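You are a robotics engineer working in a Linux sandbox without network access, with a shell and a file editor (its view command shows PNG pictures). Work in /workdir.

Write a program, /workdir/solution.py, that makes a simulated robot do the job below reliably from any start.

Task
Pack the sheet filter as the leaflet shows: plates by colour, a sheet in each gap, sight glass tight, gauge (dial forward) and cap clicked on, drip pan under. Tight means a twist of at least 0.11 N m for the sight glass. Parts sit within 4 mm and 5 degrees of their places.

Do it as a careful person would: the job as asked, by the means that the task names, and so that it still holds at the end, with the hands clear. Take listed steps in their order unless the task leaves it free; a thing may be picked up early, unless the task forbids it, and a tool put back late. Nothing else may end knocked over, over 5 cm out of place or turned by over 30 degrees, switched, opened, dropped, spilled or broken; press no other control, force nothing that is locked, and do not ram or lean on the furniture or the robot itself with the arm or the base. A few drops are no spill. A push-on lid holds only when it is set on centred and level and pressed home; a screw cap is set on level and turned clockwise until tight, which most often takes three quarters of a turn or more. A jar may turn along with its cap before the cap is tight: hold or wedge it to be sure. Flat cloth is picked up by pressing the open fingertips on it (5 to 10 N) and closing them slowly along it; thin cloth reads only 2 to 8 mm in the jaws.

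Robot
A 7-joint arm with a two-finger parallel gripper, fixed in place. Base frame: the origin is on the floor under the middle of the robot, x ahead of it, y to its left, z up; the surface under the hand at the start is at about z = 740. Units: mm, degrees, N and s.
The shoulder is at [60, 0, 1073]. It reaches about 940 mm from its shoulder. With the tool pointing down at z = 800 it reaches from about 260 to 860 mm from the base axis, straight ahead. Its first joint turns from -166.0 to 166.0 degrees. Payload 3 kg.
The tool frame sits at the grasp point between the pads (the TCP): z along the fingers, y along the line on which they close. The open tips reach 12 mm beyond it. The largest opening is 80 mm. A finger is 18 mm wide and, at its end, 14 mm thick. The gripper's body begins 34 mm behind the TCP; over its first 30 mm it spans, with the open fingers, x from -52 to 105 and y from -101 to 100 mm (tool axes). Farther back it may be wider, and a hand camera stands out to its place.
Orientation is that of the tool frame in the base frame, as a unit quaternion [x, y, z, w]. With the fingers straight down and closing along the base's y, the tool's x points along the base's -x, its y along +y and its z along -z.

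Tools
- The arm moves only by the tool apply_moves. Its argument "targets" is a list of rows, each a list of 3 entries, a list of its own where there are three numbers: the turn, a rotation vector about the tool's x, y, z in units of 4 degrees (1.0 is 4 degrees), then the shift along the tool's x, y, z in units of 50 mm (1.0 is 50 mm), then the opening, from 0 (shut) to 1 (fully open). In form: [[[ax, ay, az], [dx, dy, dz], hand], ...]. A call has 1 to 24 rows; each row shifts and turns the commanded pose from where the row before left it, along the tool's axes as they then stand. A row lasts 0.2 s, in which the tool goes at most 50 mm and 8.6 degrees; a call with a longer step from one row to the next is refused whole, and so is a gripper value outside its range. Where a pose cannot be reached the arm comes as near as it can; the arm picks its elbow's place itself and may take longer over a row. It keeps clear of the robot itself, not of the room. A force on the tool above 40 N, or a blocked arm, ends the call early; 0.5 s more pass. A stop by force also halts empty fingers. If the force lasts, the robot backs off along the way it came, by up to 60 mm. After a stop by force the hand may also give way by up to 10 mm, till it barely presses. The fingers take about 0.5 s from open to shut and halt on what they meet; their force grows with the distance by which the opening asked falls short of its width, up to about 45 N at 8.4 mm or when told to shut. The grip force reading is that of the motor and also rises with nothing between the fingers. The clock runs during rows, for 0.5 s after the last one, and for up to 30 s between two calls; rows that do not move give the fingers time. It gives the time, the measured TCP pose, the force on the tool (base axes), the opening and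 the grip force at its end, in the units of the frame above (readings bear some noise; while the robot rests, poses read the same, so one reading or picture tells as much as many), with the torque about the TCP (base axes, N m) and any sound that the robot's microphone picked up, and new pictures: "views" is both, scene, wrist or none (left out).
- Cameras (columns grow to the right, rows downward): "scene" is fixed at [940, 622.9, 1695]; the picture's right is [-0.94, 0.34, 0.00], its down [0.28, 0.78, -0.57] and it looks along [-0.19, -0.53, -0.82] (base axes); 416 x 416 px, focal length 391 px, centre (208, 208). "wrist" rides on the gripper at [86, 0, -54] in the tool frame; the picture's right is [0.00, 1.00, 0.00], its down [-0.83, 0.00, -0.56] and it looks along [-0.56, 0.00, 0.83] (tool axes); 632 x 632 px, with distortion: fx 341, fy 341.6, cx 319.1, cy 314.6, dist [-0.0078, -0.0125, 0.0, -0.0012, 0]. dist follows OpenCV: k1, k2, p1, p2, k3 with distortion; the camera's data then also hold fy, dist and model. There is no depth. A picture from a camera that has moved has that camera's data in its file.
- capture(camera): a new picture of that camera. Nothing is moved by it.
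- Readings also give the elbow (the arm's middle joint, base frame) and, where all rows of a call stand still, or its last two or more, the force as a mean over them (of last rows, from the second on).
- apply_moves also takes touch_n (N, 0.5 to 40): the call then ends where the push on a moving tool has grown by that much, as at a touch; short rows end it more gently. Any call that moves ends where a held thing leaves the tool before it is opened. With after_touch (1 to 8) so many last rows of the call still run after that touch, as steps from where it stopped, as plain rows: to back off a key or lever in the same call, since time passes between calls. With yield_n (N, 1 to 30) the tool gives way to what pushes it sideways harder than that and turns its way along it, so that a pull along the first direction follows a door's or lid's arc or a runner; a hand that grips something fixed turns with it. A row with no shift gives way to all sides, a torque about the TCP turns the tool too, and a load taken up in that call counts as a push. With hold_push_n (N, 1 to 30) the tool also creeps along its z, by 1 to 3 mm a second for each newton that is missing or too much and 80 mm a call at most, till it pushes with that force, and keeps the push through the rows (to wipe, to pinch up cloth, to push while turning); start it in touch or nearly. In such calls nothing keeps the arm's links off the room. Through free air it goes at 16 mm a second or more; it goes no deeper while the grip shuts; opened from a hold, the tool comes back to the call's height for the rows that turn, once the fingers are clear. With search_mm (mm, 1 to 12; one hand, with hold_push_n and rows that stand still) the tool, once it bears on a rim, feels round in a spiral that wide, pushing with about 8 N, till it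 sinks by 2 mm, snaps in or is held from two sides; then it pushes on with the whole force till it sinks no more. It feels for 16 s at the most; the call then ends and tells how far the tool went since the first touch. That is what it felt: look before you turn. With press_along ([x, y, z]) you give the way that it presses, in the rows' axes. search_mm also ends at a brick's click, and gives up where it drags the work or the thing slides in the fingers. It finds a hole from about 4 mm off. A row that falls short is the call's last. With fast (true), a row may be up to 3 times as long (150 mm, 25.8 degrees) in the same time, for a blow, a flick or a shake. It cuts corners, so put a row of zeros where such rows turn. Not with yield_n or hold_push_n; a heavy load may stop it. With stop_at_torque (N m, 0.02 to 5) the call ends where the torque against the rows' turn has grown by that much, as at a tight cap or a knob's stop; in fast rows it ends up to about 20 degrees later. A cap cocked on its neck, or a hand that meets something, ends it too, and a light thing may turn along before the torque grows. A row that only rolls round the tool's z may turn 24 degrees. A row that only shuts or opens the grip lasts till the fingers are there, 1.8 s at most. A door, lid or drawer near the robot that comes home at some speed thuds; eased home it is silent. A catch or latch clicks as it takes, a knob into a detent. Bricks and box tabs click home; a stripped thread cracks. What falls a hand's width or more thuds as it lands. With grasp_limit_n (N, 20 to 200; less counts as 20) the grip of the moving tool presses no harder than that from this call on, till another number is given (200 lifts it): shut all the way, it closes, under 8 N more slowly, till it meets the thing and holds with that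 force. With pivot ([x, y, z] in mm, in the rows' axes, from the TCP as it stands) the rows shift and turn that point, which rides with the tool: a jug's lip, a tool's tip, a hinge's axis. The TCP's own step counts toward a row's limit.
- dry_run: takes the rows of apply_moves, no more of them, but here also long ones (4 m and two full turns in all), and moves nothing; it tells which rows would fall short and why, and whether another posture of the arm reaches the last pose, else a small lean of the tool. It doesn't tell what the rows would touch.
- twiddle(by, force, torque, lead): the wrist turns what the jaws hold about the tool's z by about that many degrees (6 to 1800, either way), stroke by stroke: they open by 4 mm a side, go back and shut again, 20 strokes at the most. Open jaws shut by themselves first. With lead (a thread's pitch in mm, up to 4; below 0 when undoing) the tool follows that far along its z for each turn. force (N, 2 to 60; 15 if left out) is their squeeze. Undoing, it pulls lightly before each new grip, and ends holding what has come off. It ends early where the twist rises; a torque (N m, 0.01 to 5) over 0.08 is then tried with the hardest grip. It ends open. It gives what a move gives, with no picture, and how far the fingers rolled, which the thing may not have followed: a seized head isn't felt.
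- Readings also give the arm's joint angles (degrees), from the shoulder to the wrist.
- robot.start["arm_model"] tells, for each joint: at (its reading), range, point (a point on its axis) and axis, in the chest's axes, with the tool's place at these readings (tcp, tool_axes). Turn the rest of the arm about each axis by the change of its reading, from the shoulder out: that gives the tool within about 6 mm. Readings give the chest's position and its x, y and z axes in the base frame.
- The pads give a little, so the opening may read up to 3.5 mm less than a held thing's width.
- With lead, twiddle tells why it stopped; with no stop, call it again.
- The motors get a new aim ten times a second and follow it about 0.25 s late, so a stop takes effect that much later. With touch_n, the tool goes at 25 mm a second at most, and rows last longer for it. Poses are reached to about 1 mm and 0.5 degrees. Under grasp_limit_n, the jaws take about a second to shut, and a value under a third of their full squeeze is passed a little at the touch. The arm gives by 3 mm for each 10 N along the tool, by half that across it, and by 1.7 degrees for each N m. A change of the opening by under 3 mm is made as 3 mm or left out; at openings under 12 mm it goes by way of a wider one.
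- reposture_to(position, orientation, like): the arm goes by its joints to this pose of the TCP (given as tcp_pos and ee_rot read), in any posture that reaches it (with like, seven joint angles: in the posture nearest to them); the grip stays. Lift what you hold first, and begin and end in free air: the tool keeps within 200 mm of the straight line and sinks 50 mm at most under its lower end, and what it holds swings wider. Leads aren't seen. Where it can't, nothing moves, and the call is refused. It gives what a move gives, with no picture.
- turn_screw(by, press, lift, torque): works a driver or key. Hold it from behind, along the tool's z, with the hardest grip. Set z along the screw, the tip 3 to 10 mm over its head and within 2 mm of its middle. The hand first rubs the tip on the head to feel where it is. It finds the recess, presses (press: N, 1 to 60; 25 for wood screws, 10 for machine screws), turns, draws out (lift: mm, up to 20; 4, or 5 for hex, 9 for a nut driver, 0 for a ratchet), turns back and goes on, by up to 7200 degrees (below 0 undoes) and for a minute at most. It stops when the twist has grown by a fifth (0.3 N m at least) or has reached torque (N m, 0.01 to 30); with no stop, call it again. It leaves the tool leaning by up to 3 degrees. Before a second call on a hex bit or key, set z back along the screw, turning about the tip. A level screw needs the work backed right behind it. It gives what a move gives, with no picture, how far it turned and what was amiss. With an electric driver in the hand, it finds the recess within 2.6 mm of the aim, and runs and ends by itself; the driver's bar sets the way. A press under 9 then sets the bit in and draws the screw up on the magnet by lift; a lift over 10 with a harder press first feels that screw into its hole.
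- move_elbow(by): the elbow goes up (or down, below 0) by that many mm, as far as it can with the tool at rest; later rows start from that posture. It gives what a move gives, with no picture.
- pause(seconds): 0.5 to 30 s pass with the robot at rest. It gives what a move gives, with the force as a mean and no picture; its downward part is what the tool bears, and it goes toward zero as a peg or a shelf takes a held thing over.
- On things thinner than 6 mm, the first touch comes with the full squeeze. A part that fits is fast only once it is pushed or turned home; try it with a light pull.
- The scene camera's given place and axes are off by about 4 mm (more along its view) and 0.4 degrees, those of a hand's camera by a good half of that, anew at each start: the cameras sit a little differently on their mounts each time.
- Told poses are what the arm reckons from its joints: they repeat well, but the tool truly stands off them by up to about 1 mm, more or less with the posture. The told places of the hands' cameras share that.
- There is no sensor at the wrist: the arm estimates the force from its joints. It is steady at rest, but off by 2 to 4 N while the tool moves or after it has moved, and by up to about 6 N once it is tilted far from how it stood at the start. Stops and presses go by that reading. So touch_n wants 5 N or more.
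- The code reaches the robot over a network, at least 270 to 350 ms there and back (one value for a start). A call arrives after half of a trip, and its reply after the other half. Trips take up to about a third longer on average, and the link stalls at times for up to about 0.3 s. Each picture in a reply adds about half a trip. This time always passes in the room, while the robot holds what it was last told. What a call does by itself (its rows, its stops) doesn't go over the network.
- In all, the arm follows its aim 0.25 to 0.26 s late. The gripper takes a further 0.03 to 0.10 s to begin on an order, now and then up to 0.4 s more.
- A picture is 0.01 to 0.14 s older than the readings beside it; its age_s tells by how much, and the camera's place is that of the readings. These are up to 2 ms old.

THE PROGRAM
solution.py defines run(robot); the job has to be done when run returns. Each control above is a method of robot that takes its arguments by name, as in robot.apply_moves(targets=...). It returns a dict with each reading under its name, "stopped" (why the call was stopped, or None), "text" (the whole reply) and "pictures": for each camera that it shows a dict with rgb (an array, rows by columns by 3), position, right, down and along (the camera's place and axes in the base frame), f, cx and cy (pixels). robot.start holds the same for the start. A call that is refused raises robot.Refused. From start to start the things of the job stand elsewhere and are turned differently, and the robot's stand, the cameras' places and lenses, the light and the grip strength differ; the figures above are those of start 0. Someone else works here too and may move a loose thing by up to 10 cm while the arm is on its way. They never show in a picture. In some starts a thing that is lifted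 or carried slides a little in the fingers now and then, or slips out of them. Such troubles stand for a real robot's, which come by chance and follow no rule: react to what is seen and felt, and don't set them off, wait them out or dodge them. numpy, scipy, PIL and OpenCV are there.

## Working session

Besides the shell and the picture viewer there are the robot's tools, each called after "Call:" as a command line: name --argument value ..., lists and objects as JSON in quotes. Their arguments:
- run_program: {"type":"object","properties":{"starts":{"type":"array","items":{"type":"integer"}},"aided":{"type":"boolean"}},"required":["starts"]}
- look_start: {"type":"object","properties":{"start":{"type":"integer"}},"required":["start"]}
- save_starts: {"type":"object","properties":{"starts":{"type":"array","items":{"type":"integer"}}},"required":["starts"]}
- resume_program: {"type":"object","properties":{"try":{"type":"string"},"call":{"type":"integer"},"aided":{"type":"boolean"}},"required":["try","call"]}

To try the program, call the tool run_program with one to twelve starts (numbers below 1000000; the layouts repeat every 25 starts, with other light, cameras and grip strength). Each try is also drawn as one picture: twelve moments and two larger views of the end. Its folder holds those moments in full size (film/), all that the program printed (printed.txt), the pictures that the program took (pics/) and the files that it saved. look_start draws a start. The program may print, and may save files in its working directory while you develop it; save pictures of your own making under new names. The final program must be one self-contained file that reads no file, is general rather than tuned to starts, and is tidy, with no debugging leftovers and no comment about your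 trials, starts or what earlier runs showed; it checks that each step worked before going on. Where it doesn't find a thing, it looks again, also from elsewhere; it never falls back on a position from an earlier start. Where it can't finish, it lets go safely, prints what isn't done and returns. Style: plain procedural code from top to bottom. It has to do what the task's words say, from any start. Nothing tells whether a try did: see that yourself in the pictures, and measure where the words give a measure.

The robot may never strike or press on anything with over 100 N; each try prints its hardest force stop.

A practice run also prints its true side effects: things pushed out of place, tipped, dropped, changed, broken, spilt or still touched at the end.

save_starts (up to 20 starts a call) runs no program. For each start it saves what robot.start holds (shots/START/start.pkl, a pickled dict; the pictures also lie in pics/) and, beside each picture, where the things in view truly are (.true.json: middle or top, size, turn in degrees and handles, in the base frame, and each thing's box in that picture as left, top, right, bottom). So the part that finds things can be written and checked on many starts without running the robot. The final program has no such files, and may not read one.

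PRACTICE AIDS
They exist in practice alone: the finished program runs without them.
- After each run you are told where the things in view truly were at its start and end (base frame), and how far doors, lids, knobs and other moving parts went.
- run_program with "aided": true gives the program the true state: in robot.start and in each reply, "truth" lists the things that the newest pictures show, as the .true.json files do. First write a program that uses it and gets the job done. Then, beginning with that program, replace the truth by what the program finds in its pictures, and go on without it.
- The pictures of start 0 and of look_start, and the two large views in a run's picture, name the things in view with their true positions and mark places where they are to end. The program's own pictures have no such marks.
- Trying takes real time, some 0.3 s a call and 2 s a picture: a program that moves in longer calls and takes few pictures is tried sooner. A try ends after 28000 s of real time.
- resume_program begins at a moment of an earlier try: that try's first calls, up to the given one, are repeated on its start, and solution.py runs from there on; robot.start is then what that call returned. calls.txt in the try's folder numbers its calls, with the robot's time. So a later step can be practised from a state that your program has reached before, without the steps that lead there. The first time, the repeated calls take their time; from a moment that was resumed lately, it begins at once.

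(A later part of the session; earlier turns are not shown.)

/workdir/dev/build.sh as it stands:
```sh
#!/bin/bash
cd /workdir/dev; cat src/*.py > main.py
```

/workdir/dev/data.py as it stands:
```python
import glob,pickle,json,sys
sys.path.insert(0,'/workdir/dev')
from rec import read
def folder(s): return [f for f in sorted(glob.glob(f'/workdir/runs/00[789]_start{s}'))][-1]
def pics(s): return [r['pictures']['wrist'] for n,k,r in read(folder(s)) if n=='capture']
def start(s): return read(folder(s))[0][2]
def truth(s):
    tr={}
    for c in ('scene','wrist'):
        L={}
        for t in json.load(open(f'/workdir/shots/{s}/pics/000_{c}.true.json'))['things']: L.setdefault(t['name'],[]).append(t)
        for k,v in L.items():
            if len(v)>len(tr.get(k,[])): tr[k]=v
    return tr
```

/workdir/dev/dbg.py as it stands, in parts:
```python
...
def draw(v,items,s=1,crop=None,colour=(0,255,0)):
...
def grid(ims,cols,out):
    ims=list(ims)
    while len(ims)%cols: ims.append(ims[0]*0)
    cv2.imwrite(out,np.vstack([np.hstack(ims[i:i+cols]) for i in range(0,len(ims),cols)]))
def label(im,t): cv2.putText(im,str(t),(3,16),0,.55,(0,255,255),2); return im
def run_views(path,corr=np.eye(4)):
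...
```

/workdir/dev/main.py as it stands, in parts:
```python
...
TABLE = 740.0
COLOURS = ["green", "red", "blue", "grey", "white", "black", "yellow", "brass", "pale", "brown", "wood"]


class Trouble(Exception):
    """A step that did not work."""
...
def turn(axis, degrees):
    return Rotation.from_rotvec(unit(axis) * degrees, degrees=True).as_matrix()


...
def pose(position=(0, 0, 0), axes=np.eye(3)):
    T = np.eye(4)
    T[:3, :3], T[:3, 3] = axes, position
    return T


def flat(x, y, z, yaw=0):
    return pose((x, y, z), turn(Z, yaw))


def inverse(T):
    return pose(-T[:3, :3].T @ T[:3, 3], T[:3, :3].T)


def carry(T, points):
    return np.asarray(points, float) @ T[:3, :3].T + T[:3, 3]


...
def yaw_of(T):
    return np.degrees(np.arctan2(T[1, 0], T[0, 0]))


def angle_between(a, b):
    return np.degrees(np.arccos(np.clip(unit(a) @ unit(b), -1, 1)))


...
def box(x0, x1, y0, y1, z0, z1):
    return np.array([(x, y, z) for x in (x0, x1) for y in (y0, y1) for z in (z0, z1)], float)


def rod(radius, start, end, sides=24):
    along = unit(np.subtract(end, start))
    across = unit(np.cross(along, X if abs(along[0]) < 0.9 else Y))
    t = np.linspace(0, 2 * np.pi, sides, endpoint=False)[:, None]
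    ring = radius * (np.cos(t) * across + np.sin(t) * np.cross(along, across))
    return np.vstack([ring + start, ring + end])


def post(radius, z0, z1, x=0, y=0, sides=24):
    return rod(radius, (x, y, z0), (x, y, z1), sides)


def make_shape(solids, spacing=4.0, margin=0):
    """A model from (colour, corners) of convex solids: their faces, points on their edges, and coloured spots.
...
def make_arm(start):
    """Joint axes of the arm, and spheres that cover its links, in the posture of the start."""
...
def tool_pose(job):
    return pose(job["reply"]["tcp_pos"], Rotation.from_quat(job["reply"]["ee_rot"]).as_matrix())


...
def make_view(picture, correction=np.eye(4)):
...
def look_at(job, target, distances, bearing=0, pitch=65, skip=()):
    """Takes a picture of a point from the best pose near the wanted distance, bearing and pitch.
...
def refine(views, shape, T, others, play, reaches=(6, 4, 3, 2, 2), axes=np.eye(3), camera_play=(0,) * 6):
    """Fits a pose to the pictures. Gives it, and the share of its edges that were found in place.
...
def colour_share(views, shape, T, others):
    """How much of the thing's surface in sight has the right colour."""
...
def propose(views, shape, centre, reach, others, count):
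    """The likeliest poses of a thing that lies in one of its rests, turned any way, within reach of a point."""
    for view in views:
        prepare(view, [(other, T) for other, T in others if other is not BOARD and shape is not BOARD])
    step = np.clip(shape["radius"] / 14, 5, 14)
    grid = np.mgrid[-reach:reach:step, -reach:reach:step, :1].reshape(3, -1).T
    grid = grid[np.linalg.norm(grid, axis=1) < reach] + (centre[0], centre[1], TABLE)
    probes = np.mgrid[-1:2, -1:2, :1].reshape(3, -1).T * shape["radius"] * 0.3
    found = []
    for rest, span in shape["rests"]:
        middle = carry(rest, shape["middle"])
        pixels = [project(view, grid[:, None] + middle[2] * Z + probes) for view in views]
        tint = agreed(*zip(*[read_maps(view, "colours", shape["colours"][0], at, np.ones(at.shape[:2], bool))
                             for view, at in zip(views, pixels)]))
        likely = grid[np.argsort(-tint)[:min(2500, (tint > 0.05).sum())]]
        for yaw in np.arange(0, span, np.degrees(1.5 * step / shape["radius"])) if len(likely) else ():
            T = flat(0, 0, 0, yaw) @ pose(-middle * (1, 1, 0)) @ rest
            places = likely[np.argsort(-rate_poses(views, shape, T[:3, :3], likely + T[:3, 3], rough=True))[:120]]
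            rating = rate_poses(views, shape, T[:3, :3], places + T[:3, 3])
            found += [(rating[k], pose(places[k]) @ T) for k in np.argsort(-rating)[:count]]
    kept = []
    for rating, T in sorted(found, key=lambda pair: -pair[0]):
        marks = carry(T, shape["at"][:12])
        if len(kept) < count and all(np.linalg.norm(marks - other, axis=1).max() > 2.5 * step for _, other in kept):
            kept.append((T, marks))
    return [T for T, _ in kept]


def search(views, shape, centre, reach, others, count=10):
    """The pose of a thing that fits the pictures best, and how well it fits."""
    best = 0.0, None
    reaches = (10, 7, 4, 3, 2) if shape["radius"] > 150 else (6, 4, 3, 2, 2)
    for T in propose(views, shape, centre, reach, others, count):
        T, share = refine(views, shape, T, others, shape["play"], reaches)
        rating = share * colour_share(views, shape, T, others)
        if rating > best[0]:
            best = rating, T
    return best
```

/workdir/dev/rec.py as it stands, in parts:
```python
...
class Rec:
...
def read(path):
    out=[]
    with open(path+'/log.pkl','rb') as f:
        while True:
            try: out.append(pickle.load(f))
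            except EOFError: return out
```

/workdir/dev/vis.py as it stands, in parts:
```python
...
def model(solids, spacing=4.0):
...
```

```bash
cd /workdir; python3 - <<'E'
p='dev/src/g_search.py'; s=open(p).read()
i=s.index('def search(views')
s=s[:i]+'''def fit(views, shape, T, others, play=None):
    """Refines a pose. Gives how well the thing then fits the pictures, and the pose."""
    reaches = (10, 7, 4, 3, 2) if shape["radius"] > 120 else (7, 5, 3, 2, 2)
    T, share = refine(views, shape, T, others, play or shape["play"], reaches)
    return share * colour_share(views, shape, T, others), T


def search(views, shape, centre, reach, others, count=10):
    """How well the thing fits the pictures at the best of its likely poses, and that pose."""
    found = [fit(views, shape, T, others) for T in propose(views, shape, centre, reach, others, count)]
    rating, T = max(found, key=lambda pair: pair[0], default=(0.0, None))
    if rating > 0.1:
        step = np.clip(shape["radius"] / 16, 2.5, 9)
        found += [fit(views, shape, pose(step * turn(Z, way)[0]) @ T, others) for way in range(0, 360, 60)]
    return max(found, key=lambda pair: pair[0], default=(0.0, None))
'''
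s=s.replace('''[(other, T) for other, T in others if other is not BOARD and shape is not BOARD]''','''[(other, T) for other, T in others if other is not BOARD and "holder" not in other])''').replace('other])))','other]))').replace('other]))\n','other])\n')
open(p,'w').write(s)
E
grep -n 'prepare(view, \[(' dev/src/g_search.py
cat > dev/src/b_shapes.py <<'E'

# ---------------------------------------------------------------- the things

def filter_solids():
    solids = []
    for s in (-1, 1):
        solids += [("green", np.vstack([box(s * 55.2, s * 79, -80, 80, 0, 141),
                                        box(s * 58.1, s * 77.4, -77.1, 77.1, 141, 144.3)])),
                   ("green", box(s * 79, s * 101.2, -57.6, 57.6, 0, 5.6)),
                   (None, box(-55, 55, s * 63.2, s * 71.8, 100, 116)),
                   (None, box(-55, 55, s * 32, s * 38, 29, 40)),
                   (None, rod(9, (s * 79, 0, 92), (s * 128, 0, 92))),
                   (None, rod(4.5, (s * 128, 0, 92), (s * 146, 0, 92)))]
        solids += [(None, np.vstack([box(x - 8.2, x + 8.2, s * 63.2, s * 71.8, 116, 127),
                                     box(x - 6, x + 6, s * 66.3, s * 71.8, 127, 131.5)]))
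                   for x in (-26, 0, 26)]
    return solids + [(None, box(-55, 55, 73.5, 77, 0, 12)),
                     (None, post(11.2, 92, 128.5, x=-114)), (None, post(6, 127.5, 128.55, x=-114)),
                     (None, post(10.2, 92, 108.6, x=114)), (None, post(6.6, 108.6, 124, x=114, y=-1.8))]


def make_grip(point, closing, lean, thickness, gap, cost=0, pointing=-Z, back=0, family=None):
    """A way to hold a thing: the tool's pose in the thing's axes, leaning about the line on which the jaws close.

    The grips of one family differ only by a turn about a round thing's axis."""
    along = turn(closing, lean) @ pointing
    return dict(pose=pose(np.subtract(point, back * along), np.c_[np.cross(closing, along), closing, along]),
                thickness=thickness, opening=thickness + gap, cost=cost, family=family, lean=abs(lean))


def tip_depth(lean):
    """How far a leaning finger reaches below the grasp point."""
    return 12 * np.cos(np.radians(lean)) + 9 * abs(np.sin(np.radians(lean)))


def lying(middle, height, axis, degrees):
    """A rest in which a thing is turned about an axis, with its middle at a height above the table."""
    return pose(height * Z, turn(axis, degrees)) @ pose(np.negative(middle)), 360


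def ways_round(step):
    return [turn(Z, degrees)[:, 0] for degrees in range(0, 360, step)]


# A model's "rests" are the ways in which it may lie, each with the range of yaws that differ. Its "play" is how
# far a fit may shift and turn it, "lift" how far it is lifted clear, and "stands" how it may be set down meanwhile.
LEVEL, LOOSE = (8, 8, 0, 0, 0, 6), (6, 6, 6, 6, 6, 12)


def plate_model(colour):
    shape = make_shape([(colour, np.vstack([box(-9.9, 9.9, -59.6, 59.6, 0, 101.2),
                                            box(-6.9, 6.9, -59.6, 59.6, 101.2, 104.3)])),
                        (colour, box(-4.1, 4.1, -76, 76, 82, 93.6)),
                        (colour, box(-3.5, 3.5, -14.6, 14.6, 104.3, 126))])
    grips = [make_grip((0, 0, 106.3 + tip_depth(lean)), way, lean, 7, gap, cost)
             for way in (X, -X) for lean in range(-40, 41, 10) for gap, cost in ((23, 0), (7, 30))]
    return shape | dict(rests=[(pose(10 * Z), 180)], play=LEVEL, grips=grips, lift=140, stands=[], release=7)


def sheet_model():
    grips = [make_grip((0, y, 106.3 + tip_depth(lean)), way, lean, 4, gap, cost + 12 * (y * way[0] > 0))
             for y in (-28, 28) for way in (X, -X) for lean in range(-40, 41, 10) for gap, cost in ((20, 0), (9, 30))]
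    return make_shape([("grey", box(-2, 2, -60, 60, 0, 120))], 1.3) | dict(
        rests=[(pose(10 * Z), 180)], play=LEVEL, grips=grips, lift=140, stands=[], release=9)


def row_model(shapes, pitch, length, height):
    """Flat things side by side in a holder, as one model."""
    places = [flat(pitch * (k - (len(shapes) - 1) / 2), 0, 10) for k in range(len(shapes))]
    solids = [(colour, carry(T, corners)) for shape, T in zip(shapes, places) for colour, corners in shape["solids"]]
    holder = make_shape([(None, box(-length / 2, length / 2, -45, 45, 0, height))], 20) | dict(holder=True)
    return make_shape(solids) | dict(rests=[(pose(), 360)], play=LEVEL, parts=[(holder, pose()), *zip(shapes, places)])


def gauge_model():
    shape = make_shape([("black", rod(24.7, (0, -10.8, 52), (0, 10.8, 52), 32)),
                        ("white", rod(22.7, (0, -10.9, 52), (0, -10, 52), 32)),
                        ("brass", post(4.4, 1, 13.4)), ("brass", post(8.8, 13.4, 20.8, sides=6)),
                        ("brass", post(4.6, 20.8, 28))], 3)
    grips = [make_grip(52 * Z, way, lean, 22, 24, back=2) for way in (Y, -Y) for lean in range(-120, 121, 15)]
    grips += [make_grip(52 * Z, side * turn(Y, roll) @ X, lean, 50, 20, 10 + 0.2 * abs(roll) + back,
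                        turn(Y, roll) @ -Z, back)
              for roll in (-45, -22, 0, 22, 45) for side in (-1, 1) for lean in range(-120, 121, 15)
              for back in (0, 4, 8)]
    on_face, on_rim = [[lying(52 * Z, height, axis, s * degrees) for s in (1, -1)]
                       for height, axis, degrees in ((15, X, 90), (25, Y, 70))]
    return shape | dict(rests=[(pose(12 * Z), 360), *on_face, *on_rim], play=LOOSE, grips=grips, lift=45, release=14,
                        stands=[lying(52 * Z, 11, X, -90), lying(52 * Z, 11, X, 90)])


def glass_model():
    shape = make_shape([("grey", post(16, 0, 13)), ("grey", post(14, 13, 56.5)),
                        ("grey", post(16, 56.5, 65.3)), ("brass", post(3.8, 65.3, 78))], 3)
    grips = [make_grip(z * Z, way, lean, 32, 20, family=(z, lean)) for way in ways_round(15)
             for z, leans in ((61, range(-120, 121, 15)), (7, (-135, -120, -105, -90, -75, 75, 90, 105, 120, 135)))
             for lean in leans]
    return shape | dict(rests=[(pose(6 * Z), 1), lying(33 * Z, 21, X, 90), lying(33 * Z, 34, X, 70)], play=LOOSE,
                        grips=grips, lift=45, release=16, stands=[(pose(), 1), lying(33 * Z, 16, X, 90)])


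def cap_model():
    grips = [make_grip((2 + tip_depth(lean)) * Z, way, lean, 22, 20, 0.3 * abs(lean), family=lean)
             for way in ways_round(15) for lean in range(-45, 46, 15)]
    return make_shape([("yellow", post(10.8, 0, 19))], 3) | dict(
        rests=[(pose(7 * Z), 1)], play=(6, 6, 4, 0, 0, 0), grips=grips, lift=45, release=14, stands=[(pose(), 1)])


def pan_model():
    rim = np.array([(-52, -50.5), (52, -50.5), (52, 84), (43, 93), (-43, 93), (-52, 84)])
    shape = make_shape([("grey", np.array([(x, y, z) for x, y in rim for z in (0, 18.3)])),
                        ("grey", box(-12, 12, -93, -50.5, 0, 3.3)), ("black", post(8.8, 3.3, 29.3, y=-81.2))])
    grips = [make_grip((0, -81.2, 6 + tip_depth(lean)), way, lean, 18, 18)
             for way in (X, -X) for lean in (-45, -30, -20, -10, 0, 10, 20, 30, 45)]
    grips += [make_grip((x, y, 4.5 + tip_depth(lean)), way, lean, 2, 20, 12)
              for x in (-51, 51) for y in range(-35, 71, 15) for way in (X, -X) for lean in (-30, -15, -6, 0, 6, 15, 30)]
    return shape | dict(rests=[(pose(), 360)], play=LEVEL, grips=grips, lift=45, release=14, stands=[(pose(), 360)])


FILTER = make_shape(filter_solids()) | dict(rests=[(pose(), 360)], play=(20, 20, 0, 0, 0, 10))
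RED, BLUE, SHEET = plate_model("red"), plate_model("blue"), sheet_model()
PLATE_ROW, SHEET_ROW = row_model([RED, RED, BLUE, BLUE], 50, 200, 26), row_model([SHEET] * 5, 38, 192, 34)
GAUGE, GLASS, CAP, PAN = gauge_model(), glass_model(), cap_model(), pan_model()
BOARD = make_shape([("pale", box(-27.8, 27.8, -104.7, 104.7, 0, 8)), ("pale", post(13.8, 8, 23.6, y=-72.1)),
                    (None, post(5.4, 22.6, 23.65, y=-72.1))], margin=8) | dict(
    rests=[(pose(), 360)], play=LEVEL, holder=True)
LEAFLET = make_shape([("grey", np.vstack([box(-210, 210, -96.5, -93, 0, 1), box(-210, 210, 55, 58, 263, 265)])),
                      (None, box(-210, 210, -94, 96.5, 0, 3))], 8, margin=15) | dict(
    rests=[(pose(), 360)], play=(20, 20, 0, 0, 0, 10))
RACK = make_shape([("brown", box(x - 14, x + 14, y - 5, y + 5, 20, 110)) for x in range(-84, 85, 42) for y in (-40, 40)]
                  + [(None, box(-112, 112, -62, 62, 0, 10)), ("pale", box(-105, 105, -20, 20, 9, 10.1))], 8) | dict(
    rests=[(pose(), 180)], play=LEVEL)
E
sed -i 's/if other is not BOARD and "holder" not in other/if "holder" not in other/' dev/src/g_search.py
cat > dev/src/h_survey.py <<'E'


# ---------------------------------------------------------------- finding the things

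def others_than(job, *names):
    return [thing for name, thing in job["things"].items() if name not in names]


def middle_of(job, name):
    shape, T = job["things"][name]
    return carry(T, shape["middle"])


def on_filter(job, x, y, z, yaw=0):
    return job["things"]["filter"][1] @ flat(x, y, z, yaw)


def look_round(job, target, distances, bearings, pitch=65):
    return [look_at(job, target, distances, bearing, pitch) for bearing in bearings]


def calibrate(job, views, T, reaches):
    """Fits the filter's pose together with the hand camera's seat on its mount."""
    T, _ = refine(views, FILTER, T, others_than(job, "filter"), FILTER["play"], reaches,
                  camera_play=(3, 3, 5, 0.4, 0.4, 0.4))
    job["correction"] = inverse(views[0]["told"]) @ views[0]["eye"]
    job["things"]["filter"] = FILTER, T


def find_filter(job):
    """Sweeps the table from high up, then looks at the filter from three sides. Gives all the pictures."""
    views, foot = [], job["arm"]["point"][0] * (1, 1, 0) + TABLE * Z
    for bearings in ((30, 0, -30), (-60, 60), (90, -90), (45, 15, -15, -45)):
        views += [look_at(job, foot + 600 * turn(Z, bearing)[:, 0], (500, 560), pitch=68) for bearing in bearings]
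        rating, T = search(views, FILTER, foot + 400 * X, 750, [])
        if rating < 0.12:
            continue
        views += look_round(job, carry(T, 80 * Z), (330, 380, 430), (0, -75, 75))
        calibrate(job, views, search(views[-3:], FILTER, T[:3, 3], 60, [])[1], (12, 8, 6, 4, 3, 2, 2))
        rating, T = max((fit(views[-3:], FILTER, on_filter(job, 0, 0, 0, yaw), []) for yaw in (0, 180)),
                        key=lambda pair: pair[0])
        note(job, "filter", rating, T)
        if rating > 0.3:
            calibrate(job, views, T, (4, 3, 2, 2))
            return views
    raise Trouble("the filter is not to be seen")


def find(job, name, shape, views, centre, reach):
    """Searches the pictures for a thing. If it isn't in them, looks again from elsewhere and searches more widely."""
    others, close = others_than(job, name), (230, 280, 350, 430, 480)
    rating, T = search(views, shape, centre, reach, others)
    for attempt in range(3):
        note(job, name, rating, T)
        if rating > 0.33:
            break
        if attempt == 0:
            fresh = look_round(job, centre if rating < 0.15 else carry(T, shape["middle"]), close, (-60, 0, 60), 75)
        else:
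            reach += 150
            fresh = [view for way in ways_round(120) for view in look_round(
                job, centre + 0.4 * reach * turn(Z, 60 * attempt) @ way, close[2:], (-30, 30))]
        rating, T = max([(rating, T), search(fresh, shape, centre, reach, others, 16)], key=lambda pair: pair[0])
    if rating < 0.25:
        job["things"].pop(name, None)
        raise Trouble(f"the {name} is not to be seen")
    job["things"][name] = shape, T


def find_row(job, row, names, views, centre):
    """Finds a holder with its flat things, which are taken to face the same way as the filter."""
    find(job, names[0], row, views, centre, 450)
    T = job["things"][names[0]][1]
    for name, (shape, place) in zip(names, row["parts"]):
        flipped = angle_between(T[:3, 0], on_filter(job, 0, 0, 0)[:3, 0]) > 90
        job["things"][name] = shape, T @ place @ flat(0, 0, 0, 180 * flipped)


def survey(job):
    """Finds the filter, what stands round it and the parts. The hand stays high until the tall things are known."""
    views = find_filter(job)
    inlet_side, outlet_side = on_filter(job, -250, 0, 40)[:3, 3], on_filter(job, 320, 0, 0)[:3, 3]
    views += look_round(job, inlet_side, (430, 480), (0,)) + look_round(job, outlet_side, (450, 500), (0, -50, 50))
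    find(job, "leaflet", LEAFLET, views[-7:], middle_of(job, "filter"), 550)
    find_row(job, PLATE_ROW, ["plate holder"] + PLATES, views[-7:], inlet_side)
    find_row(job, SHEET_ROW, ["sheet holder"] + SHEETS, views[-7:], inlet_side)
    find(job, "drip pan", PAN, views[-7:], outlet_side, 450)
    find(job, "stave rack", RACK, views[-3:], outlet_side, 380)
    job["floor"] = TABLE + 100

    views = views[-7:] + [look_at(job, on_filter(job, x, 0, 110)[:3, 3], (200, 240, 290), bearing, pitch)
                          for x, bearing, pitch in ((60, 60, 45), (0, 0, 80), (-60, -60, 45))]
    calibrate(job, views, on_filter(job, 0, 0, 0), (4, 3, 2, 2))
    note(job, "filter", *fit(views, FILTER, on_filter(job, 0, 0, 0), others_than(job, "filter")))
    views = views[4:7] + look_round(job, outlet_side, (280, 330, 380), (-60, 0, 60), 70)
    for name, shape in (("gauge", GAUGE), ("sight glass", GLASS), ("board", BOARD)):
        find(job, name, shape, views, outlet_side, 230)
    rating, T = search(views, CAP, outlet_side, 230, others_than(job))
    note(job, "cap", rating, T)
    if rating > 0.2:
        job["things"]["cap"] = CAP, T
    job["floor"] = TABLE
E
python3 - <<'E'
p='/workdir/dev/src/a_geometry.py'; s=open(p).read()
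s=s.replace('''"brown", "wood"]
''','''"brown", "wood"]
PLATES = ["first red plate", "second red plate", "first blue plate", "second blue plate"]
SHEETS = [f"sheet {number}" for number in range(1, 6)]
''')
open(p,'w').write(s)
E
cat > dev/src/z_dev.py <<'E'


def note(job, name, rating, T):  # DEV
    if T is not None:
        F = job["things"]["filter"][1] if "filter" in job["things"] and name != "filter" else np.eye(4)
        L = inverse(F) @ T
        log(job, f"{name} {rating:.2f} {L[:3, 3].round(1)} yaw {yaw_of(L):.1f} tilt {angle_between(L[:3, 2], Z):.1f}")
    else:
        log(job, name + " none")


def log(job, *text):
    print(*text, file=job["robot"].txt, flush=True)
E
dev/build.sh
cat > solution.py <<'E'
import sys,pickle,time; sys.path.insert(0,'/workdir/dev')
from main import *
from rec import Rec
def run(robot):
    robot=Rec(robot); st=robot.start; t=time.time()
    job=dict(robot=robot,reply=st,arm=make_arm(st),things={},floor=1005,held=None,hand=1.0,correction=np.eye(4))
    job['aim']=tool_pose(job); job['mount']=inverse(job['aim'])@make_view(st['pictures']['wrist'])['told']
    survey(job)
    pickle.dump(({k:v[1] for k,v in job['things'].items()},job['correction']),open('survey.pkl','wb')); print(time.time()-t)
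E
python3 -c "
import sys; sys.path.insert(0,'dev'); import main; print([len(s['grips']) for s in (main.RED,main.SHEET,main.GAUGE,main.GLASS,main.CAP,main.PAN)])"
```

```text
116:        prepare(view, [(other, T) for other, T in others if other is not BOARD and "holder" not in other])
[36, 72, 544, 648, 168, 242]
```

Call:
run_program --starts '[2,9,23,11]'

```text
start 2: the program ran to its end; ended at 103 s after 38 calls; force stops 0; side effects: none; picture: runs/017_start2/film.png
truly, at the start (base frame, mm): inlet plate middle [793.0, 357.0, 813.0], turned -90.0 degrees; outlet plate middle [794.0, 257.0, 813.0], turned -90.0 degrees; inlet plate middle [793.0, 307.0, 813.0], turned -90.0 degrees; outlet plate middle [794.0, 207.0, 813.0], turned -90.0 degrees; filter sheet middle [496.0, 279.0, 810.0], turned -98.0 degrees; filter sheet middle [491.0, 242.0, 810.0], turned -98.0 degrees; filter sheet middle [486.0, 204.0, 810.0], turned -98.0 degrees; filter sheet middle [481.0, 166.0, 810.0], turned -98.0 degrees; filter sheet middle [476.0, 129.0, 810.0], turned -98.0 degrees; drip pan middle [636.0, -99.0, 755.0], turned -95.0 degrees; pressure gauge middle [607.0, -215.0, 790.0], turned -108.0 degrees; sight glass middle [701.0, -240.0, 764.0], turned -13.0 degrees; vent cap middle [747.0, -261.0, 757.0], turned -108.0 degrees; sheet holder middle [486.0, 204.0, 757.0], turned -98.0 degrees
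truly, at the end (base frame, mm): inlet plate middle [793.0, 357.0, 813.0], turned -90.0 degrees; outlet plate middle [794.0, 257.0, 813.0], turned -90.0 degrees; inlet plate middle [793.0, 307.0, 813.0], turned -90.0 degrees; outlet plate middle [794.0, 207.0, 813.0], turned -90.0 degrees; filter sheet middle [496.0, 279.0, 810.0], turned -98.0 degrees; filter sheet middle [491.0, 242.0, 810.0], turned -98.0 degrees; filter sheet middle [486.0, 204.0, 810.0], turned -98.0 degrees; filter sheet middle [481.0, 166.0, 810.0], turned -98.0 degrees; filter sheet middle [476.0, 129.0, 810.0], turned -98.0 degrees; drip pan middle [636.0, -99.0, 755.0], turned -95.0 degrees; pressure gauge middle [607.0, -215.0, 790.0], turned -108.0 degrees; sight glass middle [701.0, -240.0, 764.0], turned -13.0 degrees; vent cap middle [747.0, -261.0, 757.0], turned -108.0 degrees; fittings board middle [676.0, -237.0, 752.0], turned -108.0 degrees; leaflet middle [902.0, -171.0, 873.0], turned -90.0 degrees; oak stave middle [698.0, -431.0, 800.0], turned -90.0 degrees
120.9747383594513

start 9: the program ran to its end; ended at 89 s after 32 calls; force stops 0; side effects: none; picture: runs/017_start9/film.png
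truly, at the start (base frame, mm): inlet plate middle [733.0, 412.0, 813.0], turned -69.0 degrees; outlet plate middle [769.0, 319.0, 813.0], turned -69.0 degrees; inlet plate middle [751.0, 366.0, 813.0], turned -69.0 degrees; outlet plate middle [787.0, 272.0, 813.0], turned -69.0 degrees; filter sheet middle [501.0, 315.0, 810.0], turned -83.0 degrees; filter sheet middle [506.0, 277.0, 810.0], turned -83.0 degrees; filter sheet middle [510.0, 239.0, 810.0], turned -83.0 degrees; filter sheet middle [515.0, 202.0, 810.0], turned -83.0 degrees; filter sheet middle [519.0, 164.0, 810.0], turned -83.0 degrees; drip pan middle [619.0, -124.0, 755.0], turned 73.0 degrees; pressure gauge middle [594.0, -254.0, 752.0], turned -17.0 degrees; sight glass middle [713.0, -286.0, 776.0], turned -79.0 degrees; vent cap middle [736.0, -282.0, 757.0], turned -79.0 degrees; fittings board middle [659.0, -297.0, 752.0], turned -79.0 degrees; sheet holder middle [510.0, 239.0, 757.0], turned -83.0 degrees
truly, at the end (base frame, mm): inlet plate middle [733.0, 412.0, 813.0], turned -69.0 degrees; outlet plate middle [769.0, 319.0, 813.0], turned -69.0 degrees; inlet plate middle [751.0, 366.0, 813.0], turned -69.0 degrees; outlet plate middle [787.0, 272.0, 813.0], turned -69.0 degrees; filter sheet middle [501.0, 315.0, 810.0], turned -83.0 degrees; filter sheet middle [506.0, 277.0, 810.0], turned -83.0 degrees; filter sheet middle [510.0, 239.0, 810.0], turned -83.0 degrees; filter sheet middle [515.0, 202.0, 810.0], turned -83.0 degrees; filter sheet middle [519.0, 164.0, 810.0], turned -83.0 degrees; drip pan middle [619.0, -124.0, 755.0], turned 73.0 degrees; pressure gauge middle [594.0, -254.0, 752.0], turned -17.0 degrees; sight glass middle [713.0, -286.0, 776.0], turned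 -79.0 degrees; vent cap middle [736.0, -282.0, 757.0], turned -79.0 degrees; fittings board middle [659.0, -297.0, 752.0], turned -79.0 degrees; oak stave middle [618.0, -431.0, 800.0], turned -90.0 degrees; oak stave middle [698.0, -431.0, 800.0], turned -90.0 degrees
111.8361406326294

start 23: the program ran to its end; ended at 83 s after 32 calls; force stops 0; side effects: none; picture: runs/017_start23/film.png
truly, at the start (base frame, mm): inlet plate middle [848.0, 201.0, 813.0], turned -102.0 degrees; outlet plate middle [827.0, 103.0, 813.0], turned -102.0 degrees; inlet plate middle [838.0, 152.0, 813.0], turned -102.0 degrees; outlet plate middle [816.0, 55.0, 813.0], turned -102.0 degrees; filter sheet middle [559.0, 152.0, 810.0], turned -72.0 degrees; filter sheet middle [571.0, 116.0, 810.0], turned -72.0 degrees; filter sheet middle [583.0, 80.0, 810.0], turned -72.0 degrees; filter sheet middle [595.0, 44.0, 810.0], turned -72.0 degrees; filter sheet middle [607.0, 8.0, 810.0], turned -72.0 degrees; drip pan middle [545.0, -319.0, 755.0], turned -75.0 degrees; pressure gauge middle [544.0, -449.0, 756.0], turned 83.0 degrees; sight glass middle [615.0, -481.0, 787.0], turned -81.0 degrees; vent cap middle [684.0, -469.0, 757.0], turned -81.0 degrees; sheet holder middle [583.0, 80.0, 757.0], turned -72.0 degrees
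truly, at the end (base frame, mm): inlet plate middle [848.0, 201.0, 813.0], turned -102.0 degrees; outlet plate middle [827.0, 103.0, 813.0], turned -102.0 degrees; inlet plate middle [838.0, 152.0, 813.0], turned -102.0 degrees; outlet plate middle [816.0, 55.0, 813.0], turned -102.0 degrees; filter sheet middle [559.0, 152.0, 810.0], turned -72.0 degrees; filter sheet middle [571.0, 116.0, 810.0], turned -72.0 degrees; filter sheet middle [583.0, 80.0, 810.0], turned -72.0 degrees; filter sheet middle [595.0, 44.0, 810.0], turned -72.0 degrees; filter sheet middle [607.0, 8.0, 810.0], turned -72.0 degrees; drip pan middle [545.0, -319.0, 755.0], turned -75.0 degrees; pressure gauge middle [544.0, -449.0, 756.0], turned 83.0 degrees; sight glass middle [615.0, -481.0, 787.0], turned -81.0 degrees; vent cap middle [684.0, -469.0, 757.0], turned -81.0 degrees; fittings board middle [610.0, -482.0, 752.0], turned -81.0 degrees; oak stave middle [618.0, -631.0, 800.0], turned -90.0 degrees; oak stave middle [698.0, -631.0, 800.0], turned -90.0 degrees
108.59498143196106

start 11: the program ran to its end; ended at 87 s after 32 calls; force stops 0; side effects: none; picture: runs/017_start11/film.png
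truly, at the start (base frame, mm): inlet plate middle [342.0, -487.0, 813.0], turned 74.0 degrees; outlet plate middle [370.0, -391.0, 813.0], turned 74.0 degrees; inlet plate middle [356.0, -439.0, 813.0], turned 74.0 degrees; outlet plate middle [384.0, -343.0, 813.0], turned 74.0 degrees; filter sheet middle [523.0, -641.0, 810.0], turned 61.0 degrees; filter sheet middle [541.0, -608.0, 810.0], turned 61.0 degrees; filter sheet middle [560.0, -575.0, 810.0], turned 61.0 degrees; filter sheet middle [578.0, -542.0, 810.0], turned 61.0 degrees; filter sheet middle [597.0, -508.0, 810.0], turned 61.0 degrees; drip pan middle [866.0, -295.0, 755.0], turned 40.0 degrees; pressure gauge middle [899.0, -193.0, 756.0], turned 15.0 degrees; sight glass middle [900.0, -103.0, 787.0], turned 26.0 degrees; vent cap middle [860.0, -58.0, 757.0], turned -53.0 degrees; leaflet middle [590.0, -93.0, 873.0], turned 46.0 degrees
truly, at the end (base frame, mm): inlet plate middle [342.0, -487.0, 813.0], turned 74.0 degrees; outlet plate middle [370.0, -391.0, 813.0], turned 74.0 degrees; inlet plate middle [356.0, -439.0, 813.0], turned 74.0 degrees; outlet plate middle [384.0, -343.0, 813.0], turned 74.0 degrees; filter sheet middle [523.0, -641.0, 810.0], turned 61.0 degrees; filter sheet middle [541.0, -608.0, 810.0], turned 61.0 degrees; filter sheet middle [560.0, -575.0, 810.0], turned 61.0 degrees; filter sheet middle [578.0, -542.0, 810.0], turned 61.0 degrees; filter sheet middle [597.0, -508.0, 810.0], turned 61.0 degrees; drip pan middle [866.0, -295.0, 755.0], turned 40.0 degrees; pressure gauge middle [899.0, -193.0, 756.0], turned 15.0 degrees; sight glass middle [900.0, -103.0, 787.0], turned 26.0 degrees; vent cap middle [860.0, -58.0, 757.0], turned -53.0 degrees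; fittings board middle [903.0, -108.0, 752.0], turned 26.0 degrees; leaflet middle [590.0, -93.0, 873.0], turned 46.0 degrees; oak stave middle [999.0, -36.0, 800.0], turned 45.0 degrees
101.67031741142273
```

```bash
cd /workdir; for s in 2 9 23 11; do grep -v '^  \[' runs/017_start$s/log.txt | cut -c1-70 | sed 's/  */ /g' | tr '\n' ';'; echo; done
cat > dev/ov.py <<'E'
import sys; sys.path.insert(0,'/workdir/dev')
from dbg import *
SH={'filter':FILTER,'leaflet':LEAFLET,'plate holder':PLATE_ROW['parts'][0][0],'sheet holder':SHEET_ROW['parts'][0][0],'drip pan':PAN,'stave rack':RACK,'gauge':GAUGE,'sight glass':GLASS,'board':BOARD,'cap':CAP,**{n:(RED if 'red' in n else BLUE) for n in PLATES},**{n:SHEET for n in SHEETS}}
def load(path):
    th,c=pickle.load(open(path+'/survey.pkl','rb')); return {k:(SH[k],T) for k,T in th.items()},c
if __name__=='__main__':
    ims=[]
    for a in sys.argv[1:]:
        path,ks=a.split(':'); th,c=load('runs/'+path); V=run_views('runs/'+path,c)
        for k in ks.split(','): ims.append(label(draw(V[int(k)],list(th.values())),a))
    grid(ims,3,'view/a.png')
E
python3 dev/ov.py 017_start2:-6,-5,-4 017_start9:-3,-2,-1
```

```text
filter 0.46 [661.8 65.4 740. ] yaw -90.0 tilt 0.0;leaflet 0.71 [236.3 243. 0. ] yaw 0.4 tilt 0.0;plate holder 0.61 [-217.3 131.3 0. ] yaw 0.3 tilt 0.0;sheet holder 0.56 [-139.1 -176.5 -0. ] yaw -7.7 tilt 0.0;drip pan 0.68 [164.4 -25.4 0. ] yaw -5.2 tilt 0.0;stave rack 0.52 [579.6 -4.1 0. ] yaw -179.9 tilt 0.0;filter 0.45 [661.7 65.4 740. ] yaw -90.0 tilt 0.0;gauge 0.26 [331.2 94. 24.8] yaw 153.1 tilt 100.6;gauge 0.53 [279.8 -54.3 12. ] yaw -18.5 tilt 1.3;sight glass 0.48 [303.7 0. 24.6] yaw 177.9 tilt 90.6;board 0.52 [302.5 14.1 0. ] yaw -18.3 tilt 0.0;cap 0.47 [326. 85.2 5.8] yaw 90.0 tilt 0.0;
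filter 0.46 [662.4 64.9 740. ] yaw -90.0 tilt 0.0;leaflet 0.76 [160.1 241.8 0. ] yaw -1.1 tilt 0.0;plate holder 0.61 [-277. 97.5 0. ] yaw 21.0 tilt 0.0;sheet holder 0.49 [-212.1 -156.3 -0. ] yaw 6.7 tilt 0.0;drip pan 0.71 [188.8 -43.2 0. ] yaw 162.7 tilt 0.0;stave rack 0.50 [579.8 -4.2 -0. ] yaw -179.9 tilt 0.0;filter 0.46 [662.4 64.9 740. ] yaw -90.0 tilt 0.0;gauge 0.67 [356.1 -79. 12.4] yaw 73.3 tilt 90.3;sight glass 0.47 [358.7 15.7 22.1] yaw -168.4 tilt 69.5;board 0.46 [362.1 -3.4 0. ] yaw 11.2 tilt 0.0;cap 0.11 [346.4 73.4 10.2] yaw 90.0 tilt 0.0;
filter 0.50 [ 662.2 -134.3 740. ] yaw -90.1 tilt 0.0;leaflet 0.71 [252.1 232.1 0. ] yaw 1.3 tilt 0.0;plate holder 0.69 [-263. 170.4 0. ] yaw -12.4 tilt 0.0;sheet holder 0.53 [-251.2 -90.7 0. ] yaw -161.6 tilt 0.0;drip pan 0.77 [ 183.7 -116.1 0. ] yaw 14.7 tilt 0.0;stave rack 0.51 [579.6 -4.4 0. ] yaw -180.0 tilt 0.0;filter 0.51 [ 662.2 -134.5 740. ] yaw -90.0 tilt 0.0;gauge 0.64 [ 310.4 -156.3 13.2] yaw 173.4 tilt 85.5;sight glass 0.50 [345.8 -47.3 7.8] yaw 80.0 tilt 0.5;board 0.57 [346.6 -52.1 0. ] yaw 9.4 tilt 0.0;cap 0.54 [334.3 21.9 5.3] yaw 90.0 tilt 0.0;
filter 0.44 [ 617.5 -355.9 740. ] yaw 45.0 tilt 0.0;leaflet 0.55 [166.9 205.1 -0. ] yaw 1.0 tilt 0.0;plate holder 0.74 [-221.6 138. 0. ] yaw 28.8 tilt 0.0;sheet holder 0.64 [-195.7 -114.3 -0. ] yaw 15.9 tilt 0.0;drip pan 0.73 [ 218.5 -132.2 0. ] yaw -4.8 tilt 0.0;stave rack 0.49 [579.7 -3.3 -0. ] yaw -0.0 tilt 0.0;filter 0.43 [ 617.4 -356. 740. ] yaw 45.0 tilt 0.0;gauge 0.56 [333.7 -51.4 15.7] yaw -30.3 tilt 90.8;sight glass 0.53 [378.7 -21.3 8.2] yaw -45.3 tilt 0.1;board 0.44 [376.8 -26. 0. ] yaw -18.7 tilt 0.0;cap 0.28 [382.3 38.8 5.9] yaw -45.0 tilt 0.0;
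```

View /workdir/view/a.png

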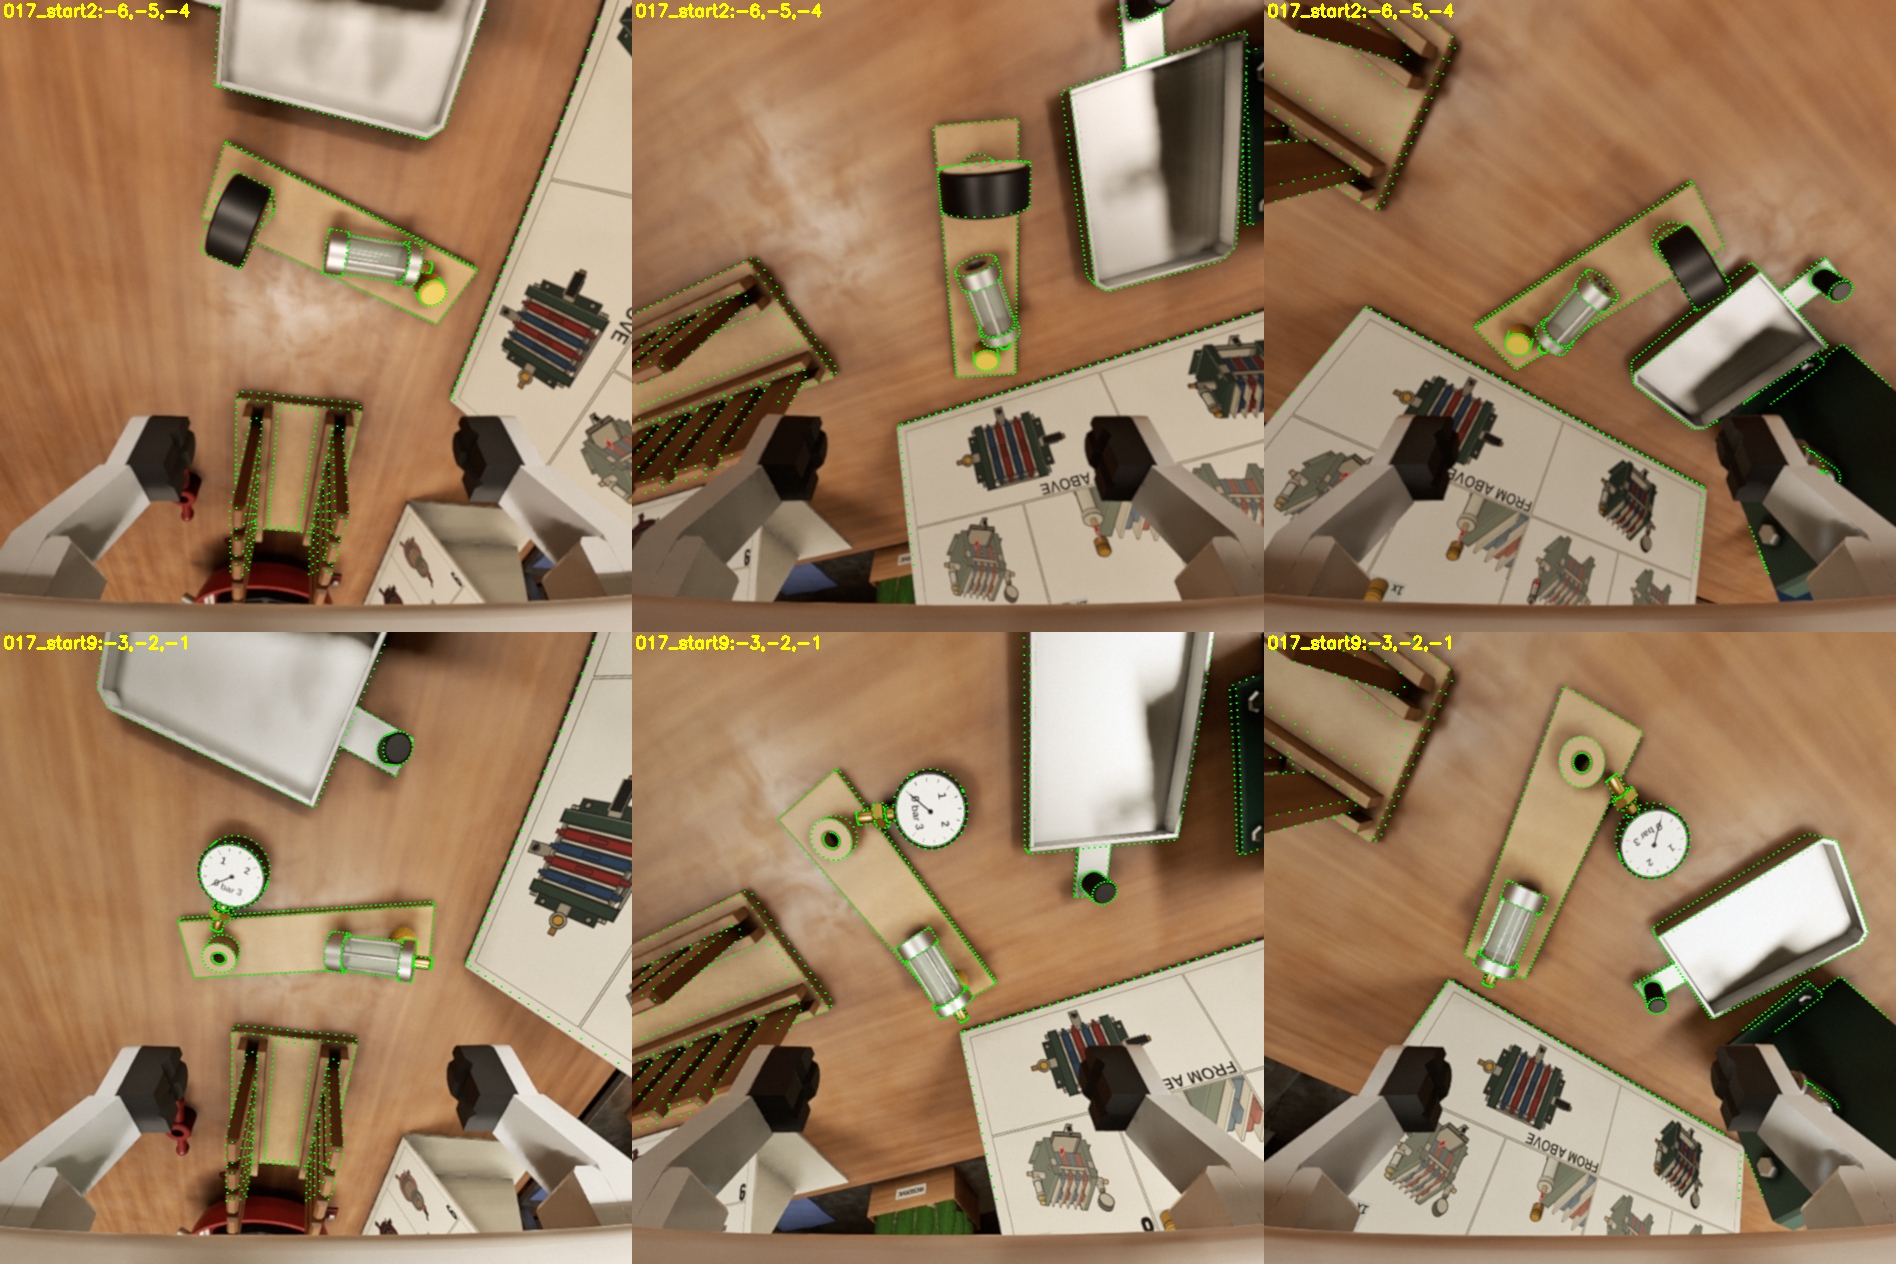

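```bash
cd /workdir; for r in 012 013 014; do echo == $r; grep -E 'hold_push|twidd|touch' runs/${r}_start4/log.txt | sed -E 's/ q \[[^]]*\]//' | cut -c1-420 | tail -9; done
```

```text
== 012
  [79] 210.0 apply n2 {'hold_push_n': 5} [585.1, 254.0, 898.5] F [-5.2, 10.3, 2.1] w 27.5 32.3
  [80] 211.2 apply n2 {'hold_push_n': 5} [586.7, 258.4, 898.3] F [-0.8, 21.0, 2.4] w 26.4 32.1
  [81] 212.5 apply n2 {'hold_push_n': 5} [591.0, 258.6, 898.3] F [9.1, 22.7, 0.9] w 27.1 31.8
  [82] 213.8 apply n2 {'hold_push_n': 5} [593.1, 253.8, 897.1] F [10.5, 12.6, 6.1] w 27.5 31.8
  [83] 215.0 apply n2 {'hold_push_n': 5} [592.5, 250.8, 896.6] F [9.1, 5.4, 4.2] w 26.4 32.2
  [84] 216.2 apply n2 {'hold_push_n': 5} [591.0, 249.4, 896.2] F [6.0, 4.0, 7.5] w 27.7 32.6
  [85] 217.4 apply n2 {'hold_push_n': 5} [589.1, 249.1, 896.4] F [2.1, 1.6, 4.9] w 27.5 31.8
  [86] 218.7 apply n2 {'hold_push_n': 5} [588.7, 249.9, 896.4] F [-2.9, 3.6, 4.9] w 26.4 32.1
  [87] 220.0 apply n2 {'hold_push_n': 5} [588.8, 250.9, 896.5] F [0.0, 6.2, 4.0] w 27.7 32.3
== 013
  [3] 98.5 apply n1 {'touch_n': 7} [590.6, 248.1, 931.0] F [-1.2, 0.9, -0.8] w 31.2 32.2 mean force: [-1.22, 0.87, -0.71]
  [5] 160.2 twidd n0 {'by': 900, 'force': 15, 'torque': 0.15, 'lead': 1.6} [590.1, 249.1, 929.3] F [-0.4, 0.4, 1.4] w 49.1 0.0 mean force: [-0.28, 0.24, 1.38] fingers rolled: 900.0 strokes: 7
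  [7] 197.0 twidd n0 {'by': 400, 'force': 15, 'torque': 0.15, 'lead': 1.6} [590.0, 249.0, 927.9] F [-1.1, 1.2, 1.2] w 48.0 0.1 mean force: [-1.19, 1.13, 1.15] fingers rolled: 354.0 strokes: 5 stopped: the twist at the wrist rose to the torque asked for
  [9] 209.4 twidd n0 {'by': 60, 'force': 15, 'torque': 0.15, 'lead': 1.6} [590.1, 248.6, 928.0] F [-1.6, 0.6, 0.9] w 48.0 0.0 mean force: [-1.63, 0.79, 0.94] fingers rolled: 2.0 strokes: 2 stopped: the twist at the wrist rose to the torque asked for
  [11] 222.4 twidd n0 {'by': 60, 'force': 15, 'torque': 0.25, 'lead': 1.6} [590.0, 248.9, 928.0] F [-0.5, 0.3, 1.3] w 48.0 0.0 mean force: [-0.43, 0.34, 1.37] fingers rolled: 2.0 strokes: 2 stopped: the twist at the wrist rose to the torque asked for
  [13] 231.3 twidd n0 {'by': 60, 'force': 15, 'torque': 0.4, 'lead': 1.6} [590.2, 249.0, 928.1] F [-0.9, -0.4, 1.5] w 48.0 0.0 mean force: [-0.76, -0.33, 1.53] fingers rolled: 60.0 strokes: 1
  [15] 238.4 twidd n0 {'by': 60, 'force': 15, 'torque': 0.8, 'lead': 1.6} [589.9, 248.9, 927.8] F [-2.6, 1.6, 0.8] w 48.2 0.2 mean force: [-2.66, 1.36, 0.76] fingers rolled: 60.0 strokes: 1
  [17] 252.8 twidd n0 {'by': 60, 'force': 15, 'torque': 1.5, 'lead': 1.6} [590.7, 248.6, 927.4] F [-1.6, 1.2, -0.3] w 48.2 0.1 mean force: [-1.77, 1.33, -0.16] fingers rolled: 60.0 strokes: 2
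  [19] 267.3 twidd n0 {'by': 60, 'force': 15, 'torque': 4, 'lead': 1.6} [589.9, 249.1, 927.2] F [-0.7, 0.3, 0.6] w 48.2 0.0 mean force: [-0.67, 0.2, 0.55] fingers rolled: 60.0 strokes: 2
== 014
  [11] 294.3 apply n20 {'hold_push_n': 28, 'search_mm': 4} [589.9, 249.6, 932.1] F [0.0, 2.1, -0.4] w 21.1 32.0 mean force: [-2.16, 2.04, 8.78] the tool went since the first touch: [-0.4, 0.4, -2.1] heard: snap stopped in row 20: it sank and bears again, or is held from two sides; the commanded pose is now the measured one
  [12] 296.7 apply n8 {'hold_push_n': 30} [590.1, 250.0, 931.0] F [-10.4, -2.7, 29.0] w 21.3 31.9 mean force: [-8.96, -2.15, 24.71]
  [14] 298.4 apply n15 {'touch_n': 5} [590.0, 250.0, 931.1] F [-0.9, 1.4, 1.3] w 21.3 32.2 stopped in row 2: the force on the tool changed by as much as was asked; the commanded pose now lies on the row's line, as far along as the tool got
```

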